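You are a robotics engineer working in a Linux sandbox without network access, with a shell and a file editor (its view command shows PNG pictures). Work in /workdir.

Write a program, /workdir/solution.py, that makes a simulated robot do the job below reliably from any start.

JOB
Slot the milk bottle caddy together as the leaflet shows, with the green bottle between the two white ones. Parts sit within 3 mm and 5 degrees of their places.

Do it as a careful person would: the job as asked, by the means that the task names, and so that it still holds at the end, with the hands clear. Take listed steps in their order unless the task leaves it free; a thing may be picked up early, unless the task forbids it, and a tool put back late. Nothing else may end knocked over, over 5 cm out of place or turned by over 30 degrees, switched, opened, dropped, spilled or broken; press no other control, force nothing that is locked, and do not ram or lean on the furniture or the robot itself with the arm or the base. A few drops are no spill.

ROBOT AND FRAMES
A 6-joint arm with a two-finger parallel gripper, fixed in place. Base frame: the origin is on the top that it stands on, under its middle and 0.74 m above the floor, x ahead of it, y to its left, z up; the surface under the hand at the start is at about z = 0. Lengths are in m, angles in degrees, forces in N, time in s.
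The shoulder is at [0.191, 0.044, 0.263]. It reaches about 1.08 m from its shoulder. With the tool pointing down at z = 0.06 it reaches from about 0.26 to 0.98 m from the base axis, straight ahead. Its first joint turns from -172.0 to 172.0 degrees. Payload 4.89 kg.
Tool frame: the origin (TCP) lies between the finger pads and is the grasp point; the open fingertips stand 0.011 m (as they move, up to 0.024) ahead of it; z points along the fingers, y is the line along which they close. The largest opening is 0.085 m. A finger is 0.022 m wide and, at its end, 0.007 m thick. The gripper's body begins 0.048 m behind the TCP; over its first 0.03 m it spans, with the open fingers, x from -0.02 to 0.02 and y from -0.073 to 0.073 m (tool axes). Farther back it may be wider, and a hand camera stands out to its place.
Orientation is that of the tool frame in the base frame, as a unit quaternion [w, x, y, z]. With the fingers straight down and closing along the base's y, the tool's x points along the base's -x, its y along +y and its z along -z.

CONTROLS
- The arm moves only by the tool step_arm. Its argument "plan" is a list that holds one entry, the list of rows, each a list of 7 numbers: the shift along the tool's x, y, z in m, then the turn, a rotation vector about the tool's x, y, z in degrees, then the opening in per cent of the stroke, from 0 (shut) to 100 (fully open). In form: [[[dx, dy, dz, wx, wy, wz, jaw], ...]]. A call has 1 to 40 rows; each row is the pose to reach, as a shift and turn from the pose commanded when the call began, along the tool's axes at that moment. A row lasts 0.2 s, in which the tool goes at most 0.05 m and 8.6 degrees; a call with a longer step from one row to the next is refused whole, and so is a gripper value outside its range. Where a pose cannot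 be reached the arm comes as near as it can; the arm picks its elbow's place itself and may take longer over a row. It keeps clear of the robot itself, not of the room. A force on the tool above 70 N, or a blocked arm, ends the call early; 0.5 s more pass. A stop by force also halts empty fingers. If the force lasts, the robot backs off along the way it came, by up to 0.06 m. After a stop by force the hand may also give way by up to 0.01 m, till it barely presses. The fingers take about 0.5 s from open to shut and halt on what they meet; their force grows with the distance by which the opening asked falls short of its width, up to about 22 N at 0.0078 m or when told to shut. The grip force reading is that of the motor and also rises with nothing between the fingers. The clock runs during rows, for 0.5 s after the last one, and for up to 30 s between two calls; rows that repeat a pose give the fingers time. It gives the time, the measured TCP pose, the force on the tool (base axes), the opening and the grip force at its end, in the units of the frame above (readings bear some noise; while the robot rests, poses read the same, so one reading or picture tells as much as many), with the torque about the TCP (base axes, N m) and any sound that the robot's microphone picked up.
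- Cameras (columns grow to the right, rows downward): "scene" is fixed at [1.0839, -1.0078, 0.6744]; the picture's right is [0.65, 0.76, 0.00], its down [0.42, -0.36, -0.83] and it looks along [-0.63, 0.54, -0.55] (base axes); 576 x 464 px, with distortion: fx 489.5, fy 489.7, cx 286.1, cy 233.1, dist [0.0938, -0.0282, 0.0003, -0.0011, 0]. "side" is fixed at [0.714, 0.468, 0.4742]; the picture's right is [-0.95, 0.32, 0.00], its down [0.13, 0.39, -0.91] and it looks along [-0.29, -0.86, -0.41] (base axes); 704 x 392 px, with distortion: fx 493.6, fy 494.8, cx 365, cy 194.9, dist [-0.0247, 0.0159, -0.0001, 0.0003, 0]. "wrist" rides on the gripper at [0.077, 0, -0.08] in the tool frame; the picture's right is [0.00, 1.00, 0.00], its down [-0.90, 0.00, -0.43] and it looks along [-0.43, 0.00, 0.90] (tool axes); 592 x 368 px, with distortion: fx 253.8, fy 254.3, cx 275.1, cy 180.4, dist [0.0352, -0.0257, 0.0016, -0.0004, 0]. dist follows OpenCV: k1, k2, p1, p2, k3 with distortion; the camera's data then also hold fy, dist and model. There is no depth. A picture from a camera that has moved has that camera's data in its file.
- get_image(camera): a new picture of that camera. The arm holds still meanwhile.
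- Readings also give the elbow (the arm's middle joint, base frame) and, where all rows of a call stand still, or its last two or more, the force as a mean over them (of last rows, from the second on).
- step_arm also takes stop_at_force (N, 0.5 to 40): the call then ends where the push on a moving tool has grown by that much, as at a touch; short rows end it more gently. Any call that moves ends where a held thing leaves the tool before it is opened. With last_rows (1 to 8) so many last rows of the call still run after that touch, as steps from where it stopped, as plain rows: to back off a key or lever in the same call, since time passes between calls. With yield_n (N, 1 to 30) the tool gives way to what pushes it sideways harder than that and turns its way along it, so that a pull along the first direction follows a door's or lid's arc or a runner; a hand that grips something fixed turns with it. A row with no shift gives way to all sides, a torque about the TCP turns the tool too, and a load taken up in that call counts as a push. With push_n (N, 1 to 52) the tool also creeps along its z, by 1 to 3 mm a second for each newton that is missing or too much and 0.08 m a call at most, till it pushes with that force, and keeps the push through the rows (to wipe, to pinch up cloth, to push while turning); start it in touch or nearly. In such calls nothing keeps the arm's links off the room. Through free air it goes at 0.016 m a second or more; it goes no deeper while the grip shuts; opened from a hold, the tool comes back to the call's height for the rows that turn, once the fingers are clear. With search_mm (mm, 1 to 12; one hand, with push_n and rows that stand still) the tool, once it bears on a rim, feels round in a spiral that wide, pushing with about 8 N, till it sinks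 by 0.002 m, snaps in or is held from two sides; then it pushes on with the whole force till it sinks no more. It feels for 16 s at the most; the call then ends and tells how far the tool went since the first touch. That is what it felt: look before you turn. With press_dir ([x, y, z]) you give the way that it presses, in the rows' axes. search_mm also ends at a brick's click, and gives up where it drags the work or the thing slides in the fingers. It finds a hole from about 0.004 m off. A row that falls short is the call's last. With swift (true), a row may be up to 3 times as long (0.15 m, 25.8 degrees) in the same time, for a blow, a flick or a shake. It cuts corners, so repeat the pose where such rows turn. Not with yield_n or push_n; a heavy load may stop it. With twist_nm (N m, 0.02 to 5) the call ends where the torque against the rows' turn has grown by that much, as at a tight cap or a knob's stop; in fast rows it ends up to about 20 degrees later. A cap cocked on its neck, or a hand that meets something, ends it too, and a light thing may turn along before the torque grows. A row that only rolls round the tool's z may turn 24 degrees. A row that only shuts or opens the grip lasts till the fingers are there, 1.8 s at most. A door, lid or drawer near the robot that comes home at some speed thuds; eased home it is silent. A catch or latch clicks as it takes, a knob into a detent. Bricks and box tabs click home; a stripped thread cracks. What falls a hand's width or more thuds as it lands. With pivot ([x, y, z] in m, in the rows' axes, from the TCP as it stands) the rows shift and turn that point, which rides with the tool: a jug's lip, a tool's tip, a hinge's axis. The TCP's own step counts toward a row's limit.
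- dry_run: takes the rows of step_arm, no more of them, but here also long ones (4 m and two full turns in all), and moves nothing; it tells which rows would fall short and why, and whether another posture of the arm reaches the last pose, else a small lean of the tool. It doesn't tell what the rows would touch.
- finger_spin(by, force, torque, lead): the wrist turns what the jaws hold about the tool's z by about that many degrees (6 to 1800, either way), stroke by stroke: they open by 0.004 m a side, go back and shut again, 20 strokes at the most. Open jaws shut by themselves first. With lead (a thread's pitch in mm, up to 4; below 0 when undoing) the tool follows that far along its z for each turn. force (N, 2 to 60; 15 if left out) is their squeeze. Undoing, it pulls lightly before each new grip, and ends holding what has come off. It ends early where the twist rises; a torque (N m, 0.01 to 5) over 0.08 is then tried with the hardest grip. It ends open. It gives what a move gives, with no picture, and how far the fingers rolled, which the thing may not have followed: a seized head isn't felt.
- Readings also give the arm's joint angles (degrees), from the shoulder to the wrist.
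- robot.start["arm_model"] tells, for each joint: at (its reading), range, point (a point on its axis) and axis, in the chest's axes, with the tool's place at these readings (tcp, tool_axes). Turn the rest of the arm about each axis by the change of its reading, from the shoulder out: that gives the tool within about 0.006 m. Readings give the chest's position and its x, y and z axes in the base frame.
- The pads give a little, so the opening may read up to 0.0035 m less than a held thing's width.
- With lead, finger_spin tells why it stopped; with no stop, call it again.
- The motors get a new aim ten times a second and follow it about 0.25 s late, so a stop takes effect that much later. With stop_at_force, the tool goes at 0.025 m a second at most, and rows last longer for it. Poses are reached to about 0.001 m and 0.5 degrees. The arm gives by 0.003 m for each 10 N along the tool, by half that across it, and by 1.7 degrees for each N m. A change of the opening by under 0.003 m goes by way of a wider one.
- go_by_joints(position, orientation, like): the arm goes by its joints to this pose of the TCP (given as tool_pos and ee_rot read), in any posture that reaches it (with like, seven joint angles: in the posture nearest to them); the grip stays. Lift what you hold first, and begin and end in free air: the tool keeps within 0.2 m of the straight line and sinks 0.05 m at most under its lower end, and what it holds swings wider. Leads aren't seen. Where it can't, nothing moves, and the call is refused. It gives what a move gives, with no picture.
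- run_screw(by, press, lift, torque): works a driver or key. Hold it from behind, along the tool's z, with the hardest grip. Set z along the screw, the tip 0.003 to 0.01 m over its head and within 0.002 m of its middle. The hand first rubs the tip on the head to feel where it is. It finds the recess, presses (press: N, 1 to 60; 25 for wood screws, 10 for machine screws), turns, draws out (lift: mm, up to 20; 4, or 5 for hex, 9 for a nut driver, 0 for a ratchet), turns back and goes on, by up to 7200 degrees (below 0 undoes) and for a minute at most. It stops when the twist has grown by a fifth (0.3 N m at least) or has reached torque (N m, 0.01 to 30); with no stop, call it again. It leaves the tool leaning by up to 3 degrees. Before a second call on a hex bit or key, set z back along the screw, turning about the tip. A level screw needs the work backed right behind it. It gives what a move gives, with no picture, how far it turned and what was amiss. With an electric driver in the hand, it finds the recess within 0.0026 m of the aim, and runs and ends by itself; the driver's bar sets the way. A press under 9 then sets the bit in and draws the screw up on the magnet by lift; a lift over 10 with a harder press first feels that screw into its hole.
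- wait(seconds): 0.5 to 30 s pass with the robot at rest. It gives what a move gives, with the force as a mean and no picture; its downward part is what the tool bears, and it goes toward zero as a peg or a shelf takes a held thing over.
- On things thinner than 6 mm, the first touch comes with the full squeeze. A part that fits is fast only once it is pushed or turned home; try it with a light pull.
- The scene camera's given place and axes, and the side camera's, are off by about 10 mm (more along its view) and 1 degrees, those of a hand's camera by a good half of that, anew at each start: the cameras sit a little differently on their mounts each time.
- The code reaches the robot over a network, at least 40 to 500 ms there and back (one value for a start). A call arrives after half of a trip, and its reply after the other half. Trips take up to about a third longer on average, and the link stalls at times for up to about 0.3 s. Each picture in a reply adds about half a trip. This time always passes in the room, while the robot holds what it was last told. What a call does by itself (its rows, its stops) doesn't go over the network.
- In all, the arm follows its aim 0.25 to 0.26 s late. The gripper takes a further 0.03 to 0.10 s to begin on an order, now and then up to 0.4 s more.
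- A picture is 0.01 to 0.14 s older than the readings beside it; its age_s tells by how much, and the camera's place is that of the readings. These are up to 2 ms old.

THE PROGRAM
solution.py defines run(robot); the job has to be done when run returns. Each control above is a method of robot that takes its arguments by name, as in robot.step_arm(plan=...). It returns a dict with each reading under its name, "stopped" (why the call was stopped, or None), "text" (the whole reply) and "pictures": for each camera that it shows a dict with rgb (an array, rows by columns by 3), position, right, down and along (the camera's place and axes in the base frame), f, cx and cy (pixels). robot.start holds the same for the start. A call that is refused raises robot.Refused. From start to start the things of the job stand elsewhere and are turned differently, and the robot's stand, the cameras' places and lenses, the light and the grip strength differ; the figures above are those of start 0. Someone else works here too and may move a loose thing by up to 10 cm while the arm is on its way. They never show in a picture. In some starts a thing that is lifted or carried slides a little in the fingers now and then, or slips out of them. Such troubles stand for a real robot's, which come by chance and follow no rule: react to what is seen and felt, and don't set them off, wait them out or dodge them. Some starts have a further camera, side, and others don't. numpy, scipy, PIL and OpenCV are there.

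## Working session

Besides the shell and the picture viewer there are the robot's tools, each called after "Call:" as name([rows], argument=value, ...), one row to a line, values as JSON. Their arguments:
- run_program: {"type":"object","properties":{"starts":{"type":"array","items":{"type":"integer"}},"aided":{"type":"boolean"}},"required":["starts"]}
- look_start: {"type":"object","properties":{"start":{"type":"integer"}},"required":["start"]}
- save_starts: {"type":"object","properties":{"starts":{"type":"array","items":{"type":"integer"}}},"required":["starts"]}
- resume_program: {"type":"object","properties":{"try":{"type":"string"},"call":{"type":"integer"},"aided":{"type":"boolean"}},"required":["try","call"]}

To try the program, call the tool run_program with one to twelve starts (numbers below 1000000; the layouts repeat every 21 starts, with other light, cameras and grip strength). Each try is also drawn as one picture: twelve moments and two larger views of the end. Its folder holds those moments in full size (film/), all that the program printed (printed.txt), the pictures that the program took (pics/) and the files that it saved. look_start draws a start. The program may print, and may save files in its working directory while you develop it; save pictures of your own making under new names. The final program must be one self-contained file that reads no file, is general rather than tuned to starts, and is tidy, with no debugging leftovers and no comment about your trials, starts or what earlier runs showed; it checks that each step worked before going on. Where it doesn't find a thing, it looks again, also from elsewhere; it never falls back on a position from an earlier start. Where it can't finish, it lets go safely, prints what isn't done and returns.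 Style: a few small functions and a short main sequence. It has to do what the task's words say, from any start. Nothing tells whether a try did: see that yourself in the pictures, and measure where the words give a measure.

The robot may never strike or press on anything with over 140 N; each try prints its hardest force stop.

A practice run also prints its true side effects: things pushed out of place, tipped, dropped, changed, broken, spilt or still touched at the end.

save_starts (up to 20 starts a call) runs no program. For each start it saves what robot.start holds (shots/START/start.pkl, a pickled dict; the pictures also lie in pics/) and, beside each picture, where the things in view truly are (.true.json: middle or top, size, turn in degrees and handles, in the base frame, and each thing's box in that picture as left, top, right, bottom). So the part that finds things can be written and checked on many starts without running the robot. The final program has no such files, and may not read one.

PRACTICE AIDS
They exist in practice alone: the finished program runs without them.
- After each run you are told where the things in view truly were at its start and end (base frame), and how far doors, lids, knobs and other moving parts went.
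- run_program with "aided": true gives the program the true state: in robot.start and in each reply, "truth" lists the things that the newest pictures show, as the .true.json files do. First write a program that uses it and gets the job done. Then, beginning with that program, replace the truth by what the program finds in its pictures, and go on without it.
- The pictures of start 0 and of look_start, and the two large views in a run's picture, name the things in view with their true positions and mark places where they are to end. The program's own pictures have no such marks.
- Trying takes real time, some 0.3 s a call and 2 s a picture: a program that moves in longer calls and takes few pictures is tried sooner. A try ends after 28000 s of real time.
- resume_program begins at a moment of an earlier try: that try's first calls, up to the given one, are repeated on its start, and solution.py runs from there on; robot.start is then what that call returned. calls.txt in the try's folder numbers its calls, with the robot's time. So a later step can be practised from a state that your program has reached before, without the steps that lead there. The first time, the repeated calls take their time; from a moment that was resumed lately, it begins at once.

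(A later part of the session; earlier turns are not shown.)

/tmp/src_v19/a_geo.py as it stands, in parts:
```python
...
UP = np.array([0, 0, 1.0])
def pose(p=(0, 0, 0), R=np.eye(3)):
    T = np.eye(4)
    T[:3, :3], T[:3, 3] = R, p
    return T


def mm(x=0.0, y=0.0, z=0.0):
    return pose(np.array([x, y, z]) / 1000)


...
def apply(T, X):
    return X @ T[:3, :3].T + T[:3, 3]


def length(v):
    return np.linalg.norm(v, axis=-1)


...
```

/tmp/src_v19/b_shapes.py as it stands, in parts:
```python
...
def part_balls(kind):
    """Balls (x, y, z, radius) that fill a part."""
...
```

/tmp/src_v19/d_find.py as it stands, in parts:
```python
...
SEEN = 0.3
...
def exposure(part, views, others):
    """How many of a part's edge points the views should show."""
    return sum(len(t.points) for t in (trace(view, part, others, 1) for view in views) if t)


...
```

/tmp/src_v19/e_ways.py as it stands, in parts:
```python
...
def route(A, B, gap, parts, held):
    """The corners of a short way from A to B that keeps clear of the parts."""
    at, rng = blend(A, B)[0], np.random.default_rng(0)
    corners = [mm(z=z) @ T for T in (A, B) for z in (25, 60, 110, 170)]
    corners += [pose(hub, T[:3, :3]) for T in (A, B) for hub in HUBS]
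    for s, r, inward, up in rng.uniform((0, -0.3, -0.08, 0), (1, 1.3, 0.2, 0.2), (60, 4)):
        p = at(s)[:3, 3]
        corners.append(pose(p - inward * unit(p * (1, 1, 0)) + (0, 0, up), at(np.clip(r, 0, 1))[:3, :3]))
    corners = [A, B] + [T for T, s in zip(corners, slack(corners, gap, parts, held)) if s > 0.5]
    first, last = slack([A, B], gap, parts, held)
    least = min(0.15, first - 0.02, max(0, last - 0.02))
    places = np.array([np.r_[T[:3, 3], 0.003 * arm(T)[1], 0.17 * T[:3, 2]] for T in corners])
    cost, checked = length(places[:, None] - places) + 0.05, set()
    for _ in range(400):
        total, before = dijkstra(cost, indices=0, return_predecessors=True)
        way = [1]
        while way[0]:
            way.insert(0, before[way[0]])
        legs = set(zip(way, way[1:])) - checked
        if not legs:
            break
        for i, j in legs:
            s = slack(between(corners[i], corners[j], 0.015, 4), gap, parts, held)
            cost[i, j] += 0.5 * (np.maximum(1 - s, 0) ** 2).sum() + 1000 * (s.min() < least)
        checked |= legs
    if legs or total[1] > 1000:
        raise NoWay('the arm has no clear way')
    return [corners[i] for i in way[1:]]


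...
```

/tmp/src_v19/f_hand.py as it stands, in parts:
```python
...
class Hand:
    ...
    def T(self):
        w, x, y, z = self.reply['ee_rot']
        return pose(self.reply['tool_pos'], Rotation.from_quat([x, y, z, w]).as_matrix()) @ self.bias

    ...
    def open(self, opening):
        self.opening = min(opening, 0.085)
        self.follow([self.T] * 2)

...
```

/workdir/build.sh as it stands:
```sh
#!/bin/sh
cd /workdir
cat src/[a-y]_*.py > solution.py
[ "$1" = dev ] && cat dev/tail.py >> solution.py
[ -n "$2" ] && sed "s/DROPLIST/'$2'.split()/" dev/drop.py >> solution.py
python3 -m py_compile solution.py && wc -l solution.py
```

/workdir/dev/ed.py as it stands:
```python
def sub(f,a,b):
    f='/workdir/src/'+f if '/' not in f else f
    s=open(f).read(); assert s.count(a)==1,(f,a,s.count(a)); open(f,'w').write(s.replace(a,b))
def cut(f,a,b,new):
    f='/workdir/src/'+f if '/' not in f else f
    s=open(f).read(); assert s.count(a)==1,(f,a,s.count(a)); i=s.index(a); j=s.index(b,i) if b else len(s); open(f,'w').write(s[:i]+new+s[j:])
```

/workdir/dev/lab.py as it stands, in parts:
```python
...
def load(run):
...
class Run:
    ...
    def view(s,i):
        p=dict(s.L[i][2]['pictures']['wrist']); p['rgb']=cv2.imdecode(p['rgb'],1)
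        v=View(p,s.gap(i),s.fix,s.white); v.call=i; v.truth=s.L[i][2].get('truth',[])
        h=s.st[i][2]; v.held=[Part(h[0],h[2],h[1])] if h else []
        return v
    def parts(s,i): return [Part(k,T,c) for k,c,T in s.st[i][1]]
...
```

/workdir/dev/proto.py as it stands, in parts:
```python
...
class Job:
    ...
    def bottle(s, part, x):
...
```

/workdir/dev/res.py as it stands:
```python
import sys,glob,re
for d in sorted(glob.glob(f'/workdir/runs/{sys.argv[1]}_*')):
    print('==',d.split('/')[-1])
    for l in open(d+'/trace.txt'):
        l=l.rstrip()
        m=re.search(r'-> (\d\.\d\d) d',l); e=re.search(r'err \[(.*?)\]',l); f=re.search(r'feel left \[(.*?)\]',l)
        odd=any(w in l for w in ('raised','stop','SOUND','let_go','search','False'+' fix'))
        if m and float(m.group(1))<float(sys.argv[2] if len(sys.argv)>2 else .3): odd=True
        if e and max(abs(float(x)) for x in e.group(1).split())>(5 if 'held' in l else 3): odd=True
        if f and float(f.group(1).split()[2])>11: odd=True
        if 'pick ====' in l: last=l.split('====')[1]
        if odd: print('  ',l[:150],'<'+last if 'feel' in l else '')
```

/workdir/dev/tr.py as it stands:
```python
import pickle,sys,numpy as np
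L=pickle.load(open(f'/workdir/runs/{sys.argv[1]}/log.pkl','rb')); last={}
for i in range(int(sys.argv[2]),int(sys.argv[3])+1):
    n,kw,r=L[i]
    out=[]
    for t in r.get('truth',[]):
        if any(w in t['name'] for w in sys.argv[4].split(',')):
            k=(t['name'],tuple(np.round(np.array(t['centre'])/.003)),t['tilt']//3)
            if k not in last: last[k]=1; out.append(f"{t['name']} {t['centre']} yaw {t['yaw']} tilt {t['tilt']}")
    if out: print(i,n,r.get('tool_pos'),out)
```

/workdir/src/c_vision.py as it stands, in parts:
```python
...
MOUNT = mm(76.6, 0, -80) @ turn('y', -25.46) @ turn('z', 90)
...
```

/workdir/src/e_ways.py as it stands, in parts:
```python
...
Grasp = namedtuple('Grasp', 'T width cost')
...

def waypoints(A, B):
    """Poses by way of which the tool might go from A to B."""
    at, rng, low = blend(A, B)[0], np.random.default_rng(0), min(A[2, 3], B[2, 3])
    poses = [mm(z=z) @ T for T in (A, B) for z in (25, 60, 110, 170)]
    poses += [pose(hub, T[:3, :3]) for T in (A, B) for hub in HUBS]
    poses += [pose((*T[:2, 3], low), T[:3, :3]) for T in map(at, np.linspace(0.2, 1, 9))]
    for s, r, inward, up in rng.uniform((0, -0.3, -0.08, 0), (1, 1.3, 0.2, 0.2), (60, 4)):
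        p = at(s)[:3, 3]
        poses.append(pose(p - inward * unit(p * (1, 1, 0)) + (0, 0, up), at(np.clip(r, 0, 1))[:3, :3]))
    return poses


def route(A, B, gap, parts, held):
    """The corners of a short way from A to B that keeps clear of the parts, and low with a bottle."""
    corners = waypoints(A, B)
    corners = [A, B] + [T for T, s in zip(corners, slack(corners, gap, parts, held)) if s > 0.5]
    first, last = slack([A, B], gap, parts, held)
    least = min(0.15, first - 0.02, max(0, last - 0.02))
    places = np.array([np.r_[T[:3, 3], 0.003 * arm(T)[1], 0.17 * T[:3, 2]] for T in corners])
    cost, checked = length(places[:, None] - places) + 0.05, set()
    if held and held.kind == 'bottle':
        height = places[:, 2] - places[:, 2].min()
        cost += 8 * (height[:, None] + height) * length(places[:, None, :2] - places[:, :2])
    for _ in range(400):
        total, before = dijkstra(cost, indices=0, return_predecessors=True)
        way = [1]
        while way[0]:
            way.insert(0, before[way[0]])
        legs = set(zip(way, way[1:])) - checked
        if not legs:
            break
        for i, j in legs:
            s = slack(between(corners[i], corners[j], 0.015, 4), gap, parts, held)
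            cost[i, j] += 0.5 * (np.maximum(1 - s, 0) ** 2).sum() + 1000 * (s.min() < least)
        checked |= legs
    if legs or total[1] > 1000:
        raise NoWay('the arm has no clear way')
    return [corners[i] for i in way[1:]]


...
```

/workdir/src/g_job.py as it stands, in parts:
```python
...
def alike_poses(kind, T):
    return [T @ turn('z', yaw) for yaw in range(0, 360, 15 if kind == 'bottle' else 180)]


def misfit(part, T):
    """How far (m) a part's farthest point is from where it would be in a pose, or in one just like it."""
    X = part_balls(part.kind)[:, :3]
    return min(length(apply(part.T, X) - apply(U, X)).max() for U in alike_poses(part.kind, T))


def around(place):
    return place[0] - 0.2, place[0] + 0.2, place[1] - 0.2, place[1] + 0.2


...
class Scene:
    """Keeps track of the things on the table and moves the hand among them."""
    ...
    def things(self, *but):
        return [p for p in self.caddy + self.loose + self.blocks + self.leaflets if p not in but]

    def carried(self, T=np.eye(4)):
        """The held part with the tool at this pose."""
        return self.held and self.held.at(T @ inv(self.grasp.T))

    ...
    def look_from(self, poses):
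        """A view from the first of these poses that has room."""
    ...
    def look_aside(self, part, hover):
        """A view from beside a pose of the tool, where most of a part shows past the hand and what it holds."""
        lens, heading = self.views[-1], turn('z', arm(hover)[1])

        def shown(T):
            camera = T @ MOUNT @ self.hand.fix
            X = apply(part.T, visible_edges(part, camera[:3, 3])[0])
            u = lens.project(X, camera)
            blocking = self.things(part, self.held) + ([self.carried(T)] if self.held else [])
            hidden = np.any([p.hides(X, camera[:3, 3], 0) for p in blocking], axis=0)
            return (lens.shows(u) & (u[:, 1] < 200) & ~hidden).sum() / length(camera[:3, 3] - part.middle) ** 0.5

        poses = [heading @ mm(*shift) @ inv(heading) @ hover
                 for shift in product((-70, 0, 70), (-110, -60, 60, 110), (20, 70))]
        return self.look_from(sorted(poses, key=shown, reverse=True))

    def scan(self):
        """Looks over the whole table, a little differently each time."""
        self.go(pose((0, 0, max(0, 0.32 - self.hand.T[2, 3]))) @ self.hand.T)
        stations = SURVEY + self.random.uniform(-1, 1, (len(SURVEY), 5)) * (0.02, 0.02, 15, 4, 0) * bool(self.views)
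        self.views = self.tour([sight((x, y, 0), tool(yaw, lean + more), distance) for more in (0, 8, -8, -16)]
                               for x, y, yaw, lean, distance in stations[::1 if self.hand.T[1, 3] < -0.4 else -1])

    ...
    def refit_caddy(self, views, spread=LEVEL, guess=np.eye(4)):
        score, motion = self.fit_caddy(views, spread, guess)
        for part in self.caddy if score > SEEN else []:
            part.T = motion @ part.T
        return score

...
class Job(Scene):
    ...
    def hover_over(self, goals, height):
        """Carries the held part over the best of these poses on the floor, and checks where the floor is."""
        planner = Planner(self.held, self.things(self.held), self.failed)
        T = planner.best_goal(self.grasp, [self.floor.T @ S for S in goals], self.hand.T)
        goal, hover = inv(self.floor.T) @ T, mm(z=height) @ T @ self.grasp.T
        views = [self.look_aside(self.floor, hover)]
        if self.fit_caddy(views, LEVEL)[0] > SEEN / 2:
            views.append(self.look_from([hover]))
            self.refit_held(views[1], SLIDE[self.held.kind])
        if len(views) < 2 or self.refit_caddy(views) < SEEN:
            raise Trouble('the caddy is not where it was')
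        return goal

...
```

```bash
cd /workdir; export OMP_NUM_THREADS=1; awk '/pick ==== oak/{f=1} /check/{f=0} f' runs/021_start10/trace.txt | cut -c1-140; python3 dev/res.py 021; ./build.sh dev "rail handle"
```

```text
[305 574] pick ==== oak handle
[311 589] refit -> 0.62 d[0.6 1.1 0.6] r0.4 handle err [ 0.1  0.9 -0.1] yaw -0.1 tilt 0.4/0
[317 596] settle 6 [0.3 0.1 1.7]
[318 599] feel left [ 1.4 -0.1 -0.2] r [0. 0. 0.] gap 0.0281
[320 601] refit_held -> 0.31 d[-0.   0.1  0. ] r0.2 handle err [-0.7  0.3 -0.7] yaw -0.1 tilt 0.5/1 n 1
[321 603] pick raised Trouble('the handle slipped out of the fingers')
[321 603] let_go 
[329 617] refit_caddy -> 0.54 d[-0.1  0.3 -0. ] r0.0 floor err [-1.   0.4  0. ] yaw 0.4 tilt 0.0/0
[329 617] find_caddy -> floor err [-1.   0.4  0. ] yaw 0.4 tilt 0.0/0
[329 617] search oak handle
[335 634] search -> handle err [-0.8 -0.2 -0.9] yaw 0.2 tilt 0.1/0
[335 634] plan -> handle cost 1.25 g[1] stage False
[335 634] pick ==== oak handle
[340 647] refit -> 0.62 d[ 0.   0.2 -1.8] r1.0 handle err [-0.7  0.  -2.7] yaw 0.2 tilt 0.9/0
[342 650] settle 2 [-0.  -0.  -0.7]
[343 653] feel left [ 0.2 -0.2 -0.7] r [ 0. -0. -0.] gap 0.028
[345 655] refit_held -> 0.44 d[-0.1  0.3  0.1] r0.1 handle err [-1.3  0.1 -3. ] yaw 0.1 tilt 0.9/0 n 1
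[350 666] refit_held -> 0.34 d[ 0.2 -0.1 -8.9] r0.2 handle err [-0.9 -0.7  3.2] yaw -0.5 tilt 0.3/1 n 1
[350 666] refit_caddy -> 0.49 d[-0.1 -0.3 -0.1] r0.0 floor err [-1.1  0.1 -0.1] yaw 0.4 tilt 0.0/0
[352 667] refit_held -> 0.37 d[-0.  -0.  -1.4] r0.0 handle err [-0.9 -0.   2.1] yaw -0.5 tilt 0.2/1 n 1
[352 667] refit_caddy -> 0.34 d[-0.1  0.1  0. ] r0.1 floor err [-1.3  0.2 -0.1] yaw 0.2 tilt 0.0/0
[359 675] settle 7 [ 0.3 -0.3  0.4 -0.7  0.2 -0.1]
[360 680] feel left [-0.7 -0.1  9.3] r [ 0.2 -0.4 -0.2] gap 0.0123
[365 686] refit_caddy -> 0.44 d[-0.  -0.1 -0. ] r0.1 floor err [-1.3  0.1 -0.1] yaw 0.4 tilt 0.0/0
[365 686] refit -> 0.48 d[-0.1  0.3 -2.1] r1.0 handle err [-1.4  0.5 -2.2] yaw 0.3 tilt 1.0/0
[365 686] plan -> handle cost 1.10 g[0] stage False
[365 686] pick ==== oak handle
[370 692] refit -> 0.48 d[-0.5 -0.7  1. ] r0.3 handle err [-1.9 -0.2 -1.2] yaw 0.3 tilt 0.8/0
[374 697] settle 4 [-0.4  0.3  0.2]
[375 700] feel left [ 0.7 -0.5 -0.4] r [-0.  0.  0.] gap 0.0276
[377 702] refit_held -> 0.25 d[-0.1  0.   0. ] r0.1 handle err [-0.6 -0.5 -1.4] yaw 0.3 tilt 0.9/1 n 1
[382 711] refit_held -> 0.29 d[-0.1  0.1  1.8] r0.1 handle err [-1.2 -0.9 -1.8] yaw 0.4 tilt 0.3/1 n 1
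[382 711] refit_caddy -> 0.51 d[ 0.2 -0.  -0. ] r0.0 floor err [-1.1  0.1 -0.1] yaw 0.3 tilt 0.0/0
[384 713] refit_held -> 0.26 d[-0.1  0.   1.4] r0.2 handle err [-1.1 -0.5 -0.9] yaw 0.4 tilt 0.2/1 n 1
[384 713] refit_caddy -> 0.43 d[-0.  -0.1  0. ] r0.0 floor err [-1.2  0.  -0.1] yaw 0.3 tilt 0.0/0
[389 719] settle 5 [ 0.2 -0.4 -0.6  0.2 -0.4  0.1]
[390 724] feel left [-0.  -0.2  5.2] r [0.1 0.1 0.1] gap 0.0121
[395 730] refit_caddy -> 0.51 d[-0.1  0.4  0.1] r0.0 floor err [-1.2  0.4 -0.1] yaw 0.4 tilt 0.0/0
[395 730] refit -> 0.49 d[ 0.4 -0.2 -0.4] r0.3 handle err [-0.9  0.2 -0.4] yaw 0.3 tilt 0.3/0
== 021_start10
   [160 288] refit_held -> 0.28 d[ 0. -0.  2.] r0.1 rail err [-0.6  0.4 -0.7] yaw -0.4 tilt 0.2/0 n 1 
   [162 290] refit_held -> 0.28 d[ 0.  -0.   2.5] r0.0 rail err [-1.1  0.7 -0.4] yaw -0.4 tilt 0.2/0 n 1 
   [195 347] refit_held -> 0.25 d[-0.1  0.   1.7] r0.1 rail err [-1.   0.4 -0.4] yaw -0.4 tilt 0.3/0 n 1 
   [197 350] refit_held -> 0.25 d[-0.1  0.   2. ] r0.1 rail err [-0.7  0.2 -0.4] yaw 0.1 tilt 0.1/0 n 1 
   [269 502] refit_held -> 0.27 d[0.2 0.2 0.1] r0.2 bottle err [-0.2  0.7  0.9] yaw 0.0 tilt 0.4/1 n 1 
   [321 603] pick raised Trouble('the handle slipped out of the fingers') 
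   [321 603] let_go 
   [329 617] search oak handle 
   [335 634] search -> handle err [-0.8 -0.2 -0.9] yaw 0.2 tilt 0.1/0 
   [377 702] refit_held -> 0.25 d[-0.1  0.   0. ] r0.1 handle err [-0.6 -0.5 -1.4] yaw 0.3 tilt 0.9/1 n 1 
   [382 711] refit_held -> 0.29 d[-0.1  0.1  1.8] r0.1 handle err [-1.2 -0.9 -1.8] yaw 0.4 tilt 0.3/1 n 1 
   [384 713] refit_held -> 0.26 d[-0.1  0.   1.4] r0.2 handle err [-1.1 -0.5 -0.9] yaw 0.4 tilt 0.2/1 n 1 
== 021_start15
   [74 133] refit_caddy -> 0.20 d[ 0.8  0.5 -0. ] r0.2 floor err [-0.6 -1.  -0.2] yaw 0.6 tilt 0.0/0 
   [128 208] refit_caddy -> 0.25 d[-0.1 -0.4 -0. ] r0.3 floor err [-0.1 -0.3 -0.4] yaw 0.6 tilt 0.0/0 
   [204 342] refit_caddy -> 0.29 d[-0.1  0.6  0. ] r0.3 floor err [-0.5 -0.9 -0. ] yaw 0.1 tilt 0.0/0 
   [232 389] refit_caddy -> 0.26 d[-0.  -0.1  0. ] r0.2 floor err [-0.6 -1.1  0.1] yaw -0.3 tilt 0.0/0 
   [280 464] refit_held -> 0.29 d[0. 0. 0.] r0.1 handle err [ 0.6 -0.5 -2.3] yaw 0.2 tilt 1.4/0 n 1 
   [286 476] refit_held -> 0.28 d[-0.   0.2  1.6] r0.2 handle err [ 0.8 -0.2 -1.4] yaw -0.2 tilt 0.2/1 n 1 
   [288 477] refit_held -> 0.27 d[-0.   0.1  1.2] r0.2 handle err [ 0.2 -0.4 -1.6] yaw -0.2 tilt 0.2/1 n 1 
== 021_start26
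   [78 138] refit_caddy -> 0.19 d[-0. -0. -0.] r0.1 floor err [ 0.1  0.4 -0.1] yaw -0.3 tilt 0.0/0 
   [128 224] refit_caddy -> 0.22 d[ 0.   0.1 -0. ] r0.0 floor err [ 0.1  0.4 -0.3] yaw -0.3 tilt 0.0/0 
   [286 499] refit_held -> 0.27 d[-0. -0.  0.] r0.0 handle err [ 0.8  0.8 -1.4] yaw 0.2 tilt 0.4/1 n 1 
   [292 511] refit_held -> 0.27 d[0.  0.  0.4] r0.0 handle err [ 0.5  0.8 -1.5] yaw -0.2 tilt 0.2/0 n 1 
   [294 512] refit_held -> 0.28 d[0.  0.1 1.5] r0.1 handle err [ 0.6  0.2 -2. ] yaw 0.3 tilt 0.1/0 n 1 
== 021_start9
   [134 228] refit_caddy -> 0.29 d[-0.4 -0.2 -0. ] r0.0 floor err [ 0.8 -1.9 -0.5] yaw -0.6 tilt 0.0/0 
   [240 432] refit_held -> 0.28 d[ 0.3 -0.2  0.1] r0.1 bottle err [ 0.4 -1.4 -0.1] yaw 0.0 tilt 0.3/0 n 1 
   [306 556] refit_held -> 0.28 d[0.  0.  1.6] r0.1 handle err [ 0.7 -1.2 -1.3] yaw 0.2 tilt 0.3/0 n 1 
   [308 557] refit_held -> 0.29 d[0.  0.  1.5] r0.1 handle err [ 0.8 -0.9 -1.7] yaw -0.3 tilt 0.3/0 n 1 
1469 solution.py
```

Call:
run_program(starts=[22,24,26,28], aided=true)

```text
start 22: the program ran to its end; ended at 828 s after 412 calls; force stops 0; side effects: none; picture: runs/022_start22/film.png
truly, at the start (base frame, m): caddy floor middle [0.365, -0.35, 0.009], turned 143.0 degrees; caddy end board middle [0.331, -0.831, 0.01], turned 85.0 degrees; caddy side rail middle [0.405, -0.073, 0.024], turned -172.0 degrees; caddy end board middle [0.342, -0.704, 0.01], turned 85.0 degrees; caddy side rail middle [0.397, -0.013, 0.024], turned -172.0 degrees; caddy handle middle [0.414, -0.14, 0.015], turned -172.0 degrees; white milk bottle middle [0.488, -0.687, 0.054], turned -114.0 degrees; green milk bottle middle [0.46, -0.859, 0.054], turned 22.0 degrees; white milk bottle middle [0.492, -0.782, 0.054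], turned 175.0 degrees; caddy rail tray middle [0.403, -0.053, 0.009], turned 98.0 degrees
truly, at the end (base frame, m): caddy floor middle [0.365, -0.351, 0.009], turned 143.0 degrees; caddy end board middle [0.286, -0.292, 0.079], turned 53.0 degrees; caddy side rail middle [0.385, -0.325, 0.05], turned 143.0 degrees; caddy end board middle [0.444, -0.41, 0.079], turned -127.0 degrees; caddy side rail middle [0.345, -0.378, 0.05], turned 143.0 degrees; caddy handle middle [0.365, -0.351, 0.138], turned 143.0 degrees; white milk bottle middle [0.413, -0.387, 0.056], turned -135.0 degrees; green milk bottle middle [0.364, -0.351, 0.056], turned 16.0 degrees; white milk bottle middle [0.317, -0.316, 0.056], turned 153.0 degrees; caddy board tray middle [0.397, -0.773, 0.007], turned 85.0 degrees; caddy leaflet middle [0.053, -0.505, 0.133], turned 94.0 degrees
Trying again: the rail slipped out of the fingers.
Trying again: the rail is not where it was.
Trying again: the bottle is not where it was.
Trying again: the handle slipped out of the fingers.
The caddy is together.
calls 413 t 827 cpu 129

start 24: the program ran to its end; ended at 707 s after 432 calls; force stops 0; side effects: none; picture: runs/022_start24/film.png
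truly, at the start (base frame, m): caddy floor middle [0.317, -0.443, 0.009], turned 29.0 degrees; caddy end board middle [0.344, -0.87, 0.01], turned 86.0 degrees; caddy side rail middle [0.418, -0.155, 0.024], turned -174.0 degrees; caddy end board middle [0.352, -0.742, 0.01], turned 86.0 degrees; caddy side rail middle [0.412, -0.095, 0.024], turned -174.0 degrees; caddy handle middle [0.406, -0.041, 0.015], turned -161.0 degrees; white milk bottle middle [0.495, -0.557, 0.05], turned -122.0 degrees; green milk bottle middle [0.498, -0.901, 0.054], turned 176.0 degrees; white milk bottle middle [0.505, -0.719, 0.054], turned 42.0 degrees; caddy leaflet middle [0.051, -0.502, 0.133], turned 98.0 degrees
truly, at the end (base frame, m): caddy floor middle [0.317, -0.443, 0.009], turned 29.0 degrees; caddy end board middle [0.404, -0.395, 0.079], turned -61.0 degrees; caddy side rail middle [0.301, -0.414, 0.05], turned -151.0 degrees; caddy end board middle [0.231, -0.491, 0.079], turned 119.0 degrees; caddy side rail middle [0.333, -0.473, 0.05], turned -151.0 degrees; caddy handle middle [0.318, -0.443, 0.138], turned -151.0 degrees; white milk bottle middle [0.265, -0.473, 0.056], turned -94.0 degrees; green milk bottle middle [0.317, -0.444, 0.056], turned -169.0 degrees; white milk bottle middle [0.369, -0.414, 0.056], turned 71.0 degrees; caddy board tray middle [0.409, -0.81, 0.007], turned 86.0 degrees; caddy leaflet middle [0.051, -0.502, 0.133], turned 98.0 degrees
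Trying again: the board is not where it was.
Trying again: the rail slipped out of the fingers.
Trying again: the handle slipped out of the fingers.
The caddy is together.
calls 433 t 707 cpu 117

start 26: the program ran to its end; ended at 824 s after 464 calls; force stops 0; side effects: none; picture: runs/022_start26/film.png
truly, at the start (base frame, m): caddy floor middle [0.401, -0.447, 0.009], turned -15.0 degrees; caddy end board middle [0.359, -0.877, 0.01], turned 95.0 degrees; caddy side rail middle [0.408, -0.135, 0.024], turned 179.0 degrees; caddy end board middle [0.347, -0.75, 0.01], turned 95.0 degrees; caddy side rail middle [0.409, -0.075, 0.024], turned 179.0 degrees; caddy handle middle [0.36, -0.293, 0.011], turned 5.0 degrees; white milk bottle middle [0.449, -0.599, 0.05], turned -161.0 degrees; green milk bottle middle [0.516, -0.883, 0.054], turned -175.0 degrees; white milk bottle middle [0.522, -0.743, 0.054], turned -23.0 degrees; caddy leaflet middle [0.044, -0.493, 0.133], turned 103.0 degrees
truly, at the end (base frame, m): caddy floor middle [0.4, -0.447, 0.009], turned -15.0 degrees; caddy end board middle [0.304, -0.421, 0.079], turned 75.0 degrees; caddy side rail middle [0.391, -0.479, 0.05], turned 165.0 degrees; caddy end board middle [0.495, -0.473, 0.079], turned -105.0 degrees; caddy side rail middle [0.409, -0.415, 0.05], turned 165.0 degrees; caddy handle middle [0.399, -0.447, 0.138], turned 165.0 degrees; white milk bottle middle [0.459, -0.463, 0.056], turned 135.0 degrees; green milk bottle middle [0.4, -0.448, 0.056], turned -175.0 degrees; white milk bottle middle [0.341, -0.431, 0.056], turned -8.0 degrees; caddy board tray middle [0.414, -0.808, 0.007], turned 95.0 degrees
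Trying again: the rail slipped out of the fingers.
Trying again: stopped in row 9: the held thing left the tool; the commanded pose is now the measured one.
Trying again: the handle slipped out of the fingers.
The caddy is together.
calls 465 t 823 cpu 125

start 28: the program ran to its end; ended at 842 s after 402 calls; force stops 0; side effects: none; picture: runs/022_start28/film.png
truly, at the start (base frame, m): caddy floor middle [0.364, -0.418, 0.009], turned 74.0 degrees; caddy end board middle [0.357, -0.786, 0.01], turned 96.0 degrees; caddy side rail middle [0.393, -0.062, 0.024], turned 175.0 degrees; caddy end board middle [0.344, -0.659, 0.01], turned 96.0 degrees; caddy side rail middle [0.398, -0.002, 0.024], turned 175.0 degrees; caddy handle middle [0.387, -0.129, 0.015], turned 175.0 degrees; white milk bottle middle [0.511, -0.616, 0.054], turned -53.0 degrees; green milk bottle middle [0.514, -0.792, 0.054], turned -174.0 degrees; white milk bottle middle [0.506, -0.708, 0.054], turned -174.0 degrees; caddy leaflet middle [0.049, -0.447, 0.133], turned 81.0 degrees; caddy board tray middle [0.411, -0.717, 0.007], turned 96.0 degrees
truly, at the end (base frame, m): caddy floor middle [0.364, -0.418, 0.009], turned 74.0 degrees; caddy end board middle [0.391, -0.323, 0.079], turned -16.0 degrees; caddy side rail middle [0.332, -0.409, 0.05], turned -106.0 degrees; caddy end board middle [0.337, -0.513, 0.079], turned 164.0 degrees; caddy side rail middle [0.396, -0.428, 0.05], turned -106.0 degrees; caddy handle middle [0.364, -0.419, 0.138], turned -106.0 degrees; white milk bottle middle [0.348, -0.475, 0.056], turned -55.0 degrees; green milk bottle middle [0.363, -0.418, 0.056], turned -176.0 degrees; white milk bottle middle [0.38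, -0.36, 0.056], turned -145.0 degrees; caddy board tray middle [0.411, -0.717, 0.007], turned 96.0 degrees; caddy leaflet middle [0.049, -0.447, 0.133], turned 81.0 degrees
Trying again: the rail slipped out of the fingers.
Trying again: the handle slipped out of the fingers.
The caddy is together.
calls 403 t 841 cpu 118
```

```bash
cd /workdir; export OMP_NUM_THREADS=1; python3 - <<'E'
import pickle,glob,numpy as np,collections
D=collections.defaultdict(list)
for d in sorted(glob.glob('runs/01[89]_*')+glob.glob('runs/02*')):
    S,F=pickle.load(open(d+'/fits.pkl','rb')); st={s[0]:s for s in S}
    for f in F:
        if f[0] in st and f[1][0][0]=='floor' and f[0]>24:
            D[(len(f[2]),bool(st[f[0]][2]),float(f[4][0]))].append((round(float(f[-1]),2),d[5:],f[0]))
for k,v in D.items(): print(k,len(v),[x[0] for x in sorted(v)[:12]],sorted(v)[0][1:])
E
grep -h -A1 "drag" runs/022_*/trace.txt | head; python3 dev/res.py 022 0.18 | cut -c1-140
```

```text
(3, False, 6.0) 108 [0.12, 0.12, 0.12, 0.12, 0.14, 0.14, 0.14, 0.17, 0.18, 0.18, 0.19, 0.19] ('018_start37', 25)
(2, True, 4.0) 182 [0.03, 0.3, 0.34, 0.36, 0.37, 0.37, 0.38, 0.38, 0.39, 0.39, 0.39, 0.4] ('018_start0', 320)
(1, True, 1.0) 182 [0.0, 0.26, 0.27, 0.29, 0.29, 0.3, 0.3, 0.31, 0.31, 0.31, 0.32, 0.32] ('018_start0', 285)
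(2, False, 4.0) 155 [0.03, 0.19, 0.2, 0.2, 0.2, 0.21, 0.22, 0.24, 0.25, 0.25, 0.26, 0.26] ('018_start0', 295)
(3, True, 5.0) 36 [0.03, 0.05, 0.05, 0.06, 0.1, 0.1, 0.1, 0.11, 0.11, 0.12, 0.13, 0.13] ('018_start0', 332)
(1, True, 3.0) 30 [0.1, 0.23, 0.27, 0.31, 0.33, 0.34, 0.34, 0.35, 0.38, 0.39, 0.41, 0.43] ('019_start27', 284)
(3, False, 8.0) 770 [0.01, 0.01, 0.01, 0.02, 0.02, 0.02, 0.02, 0.02, 0.02, 0.02, 0.02, 0.02] ('020_start26', 73)
(1, True, 4.0) 115 [0.05, 0.35, 0.36, 0.37, 0.42, 0.42, 0.43, 0.45, 0.45, 0.45, 0.45, 0.45] ('020_start22', 532)
(8, False, 8.0) 22 [0.13, 0.14, 0.17, 0.19, 0.34, 0.36, 0.4, 0.42, 0.43, 0.45, 0.45, 0.46] ('020_start22', 564)
(1, False, 4.0) 1 [0.2] ('020_start22', 575)
== 022_start22
   [152 291] let_go 
   [160 307] search white rail 
   [166 323] search -> rail err [-1.6 -5.1 -2.1] yaw 0.2 tilt 10.4/28 
   [171 334] refit -> 0.28 d[-1.7  0.7 -0.3] r0.4 rail err [-1.6 -5.1 -2.1] yaw 0.2 tilt 10.4/28 
   [171 334] pick raised Trouble('the rail is not where it was') 
   [171 334] let_go 
   [179 350] search white rail 
   [185 368] search -> rail err [ 0.1 -0.3 -0.7] yaw 0.2 tilt 26.4/28 
   [302 609] refit -> 0.32 d[0.1 0.  0.3] r0.2 bottle err [-18.3 -56.5   0.5] yaw 0.0 tilt 0.2/0 
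   [302 609] pick raised Trouble('the bottle is not where it was') 
   [302 609] let_go 
   [310 626] search green bottle 
   [316 641] search -> bottle err [ 0.   0.1 -0.2] yaw 0.0 tilt 0.1/0 
   [360 730] let_go 
   [368 743] search oak handle 
   [374 762] search -> handle err [ 0.6  0.1 -0.4] yaw -0.4 tilt 2.6/2 
== 022_start24
   [30 69] refit -> 0.40 d[-0.4  0.  -0.4] r0.5 board err [-44.3  18.5   0.7] yaw 0.3 tilt 90.2/90 
   [30 69] pick raised Trouble('the board is not where it was') 
   [30 69] let_go 
   [39 89] search walnut board 
   [45 103] search -> board err [-0.9  0.3  0. ] yaw 0.2 tilt 90.2/90 
   [176 286] let_go 
   [185 305] search white rail 
   [191 321] search -> rail err [-0.5 -0.8 -0.2] yaw 0.1 tilt 0.4/0 
   [357 582] let_go 
   [365 594] search oak handle 
   [371 609] search -> handle err [-0.1 -0.3 -0. ] yaw 0.2 tilt 92.3/90 
== 022_start26
   [150 255] let_go 
   [158 269] search white rail 
   [164 285] search -> rail err [1.3 0.5 0.1] yaw 0.3 tilt 90.1/90 
   [252 438]    stop stopped in row 9: the held thing left the tool; the commanded pose is now the measured one [-0.4, 0.1, -1.2] 
   [252 438] let_go 
   [260 452] search white bottle 
   [266 468] search -> bottle err [0.4 0.3 1.4] yaw 0.0 tilt 89.8/90 
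   [286 512] feel left [-0.1 -0.4 14.8] r [-0.  0. -0.] gap 0.0487 < white bottle
   [391 693] let_go 
   [399 706] search oak handle 
   [405 722] search -> handle err [ 0.9  0.7 -0.8] yaw -0.1 tilt 88.5/90 
== 022_start28
   [148 303] let_go 
   [156 318] search white rail 
   [162 337] search -> rail err [ 0.   0.  -0.8] yaw 0.3 tilt 95.9/96 
   [355 744] let_go 
   [363 760] search oak handle 
   [369 778] search -> handle err [-0.8 -0.9 -0.8] yaw 0.4 tilt 2.4/2 
```

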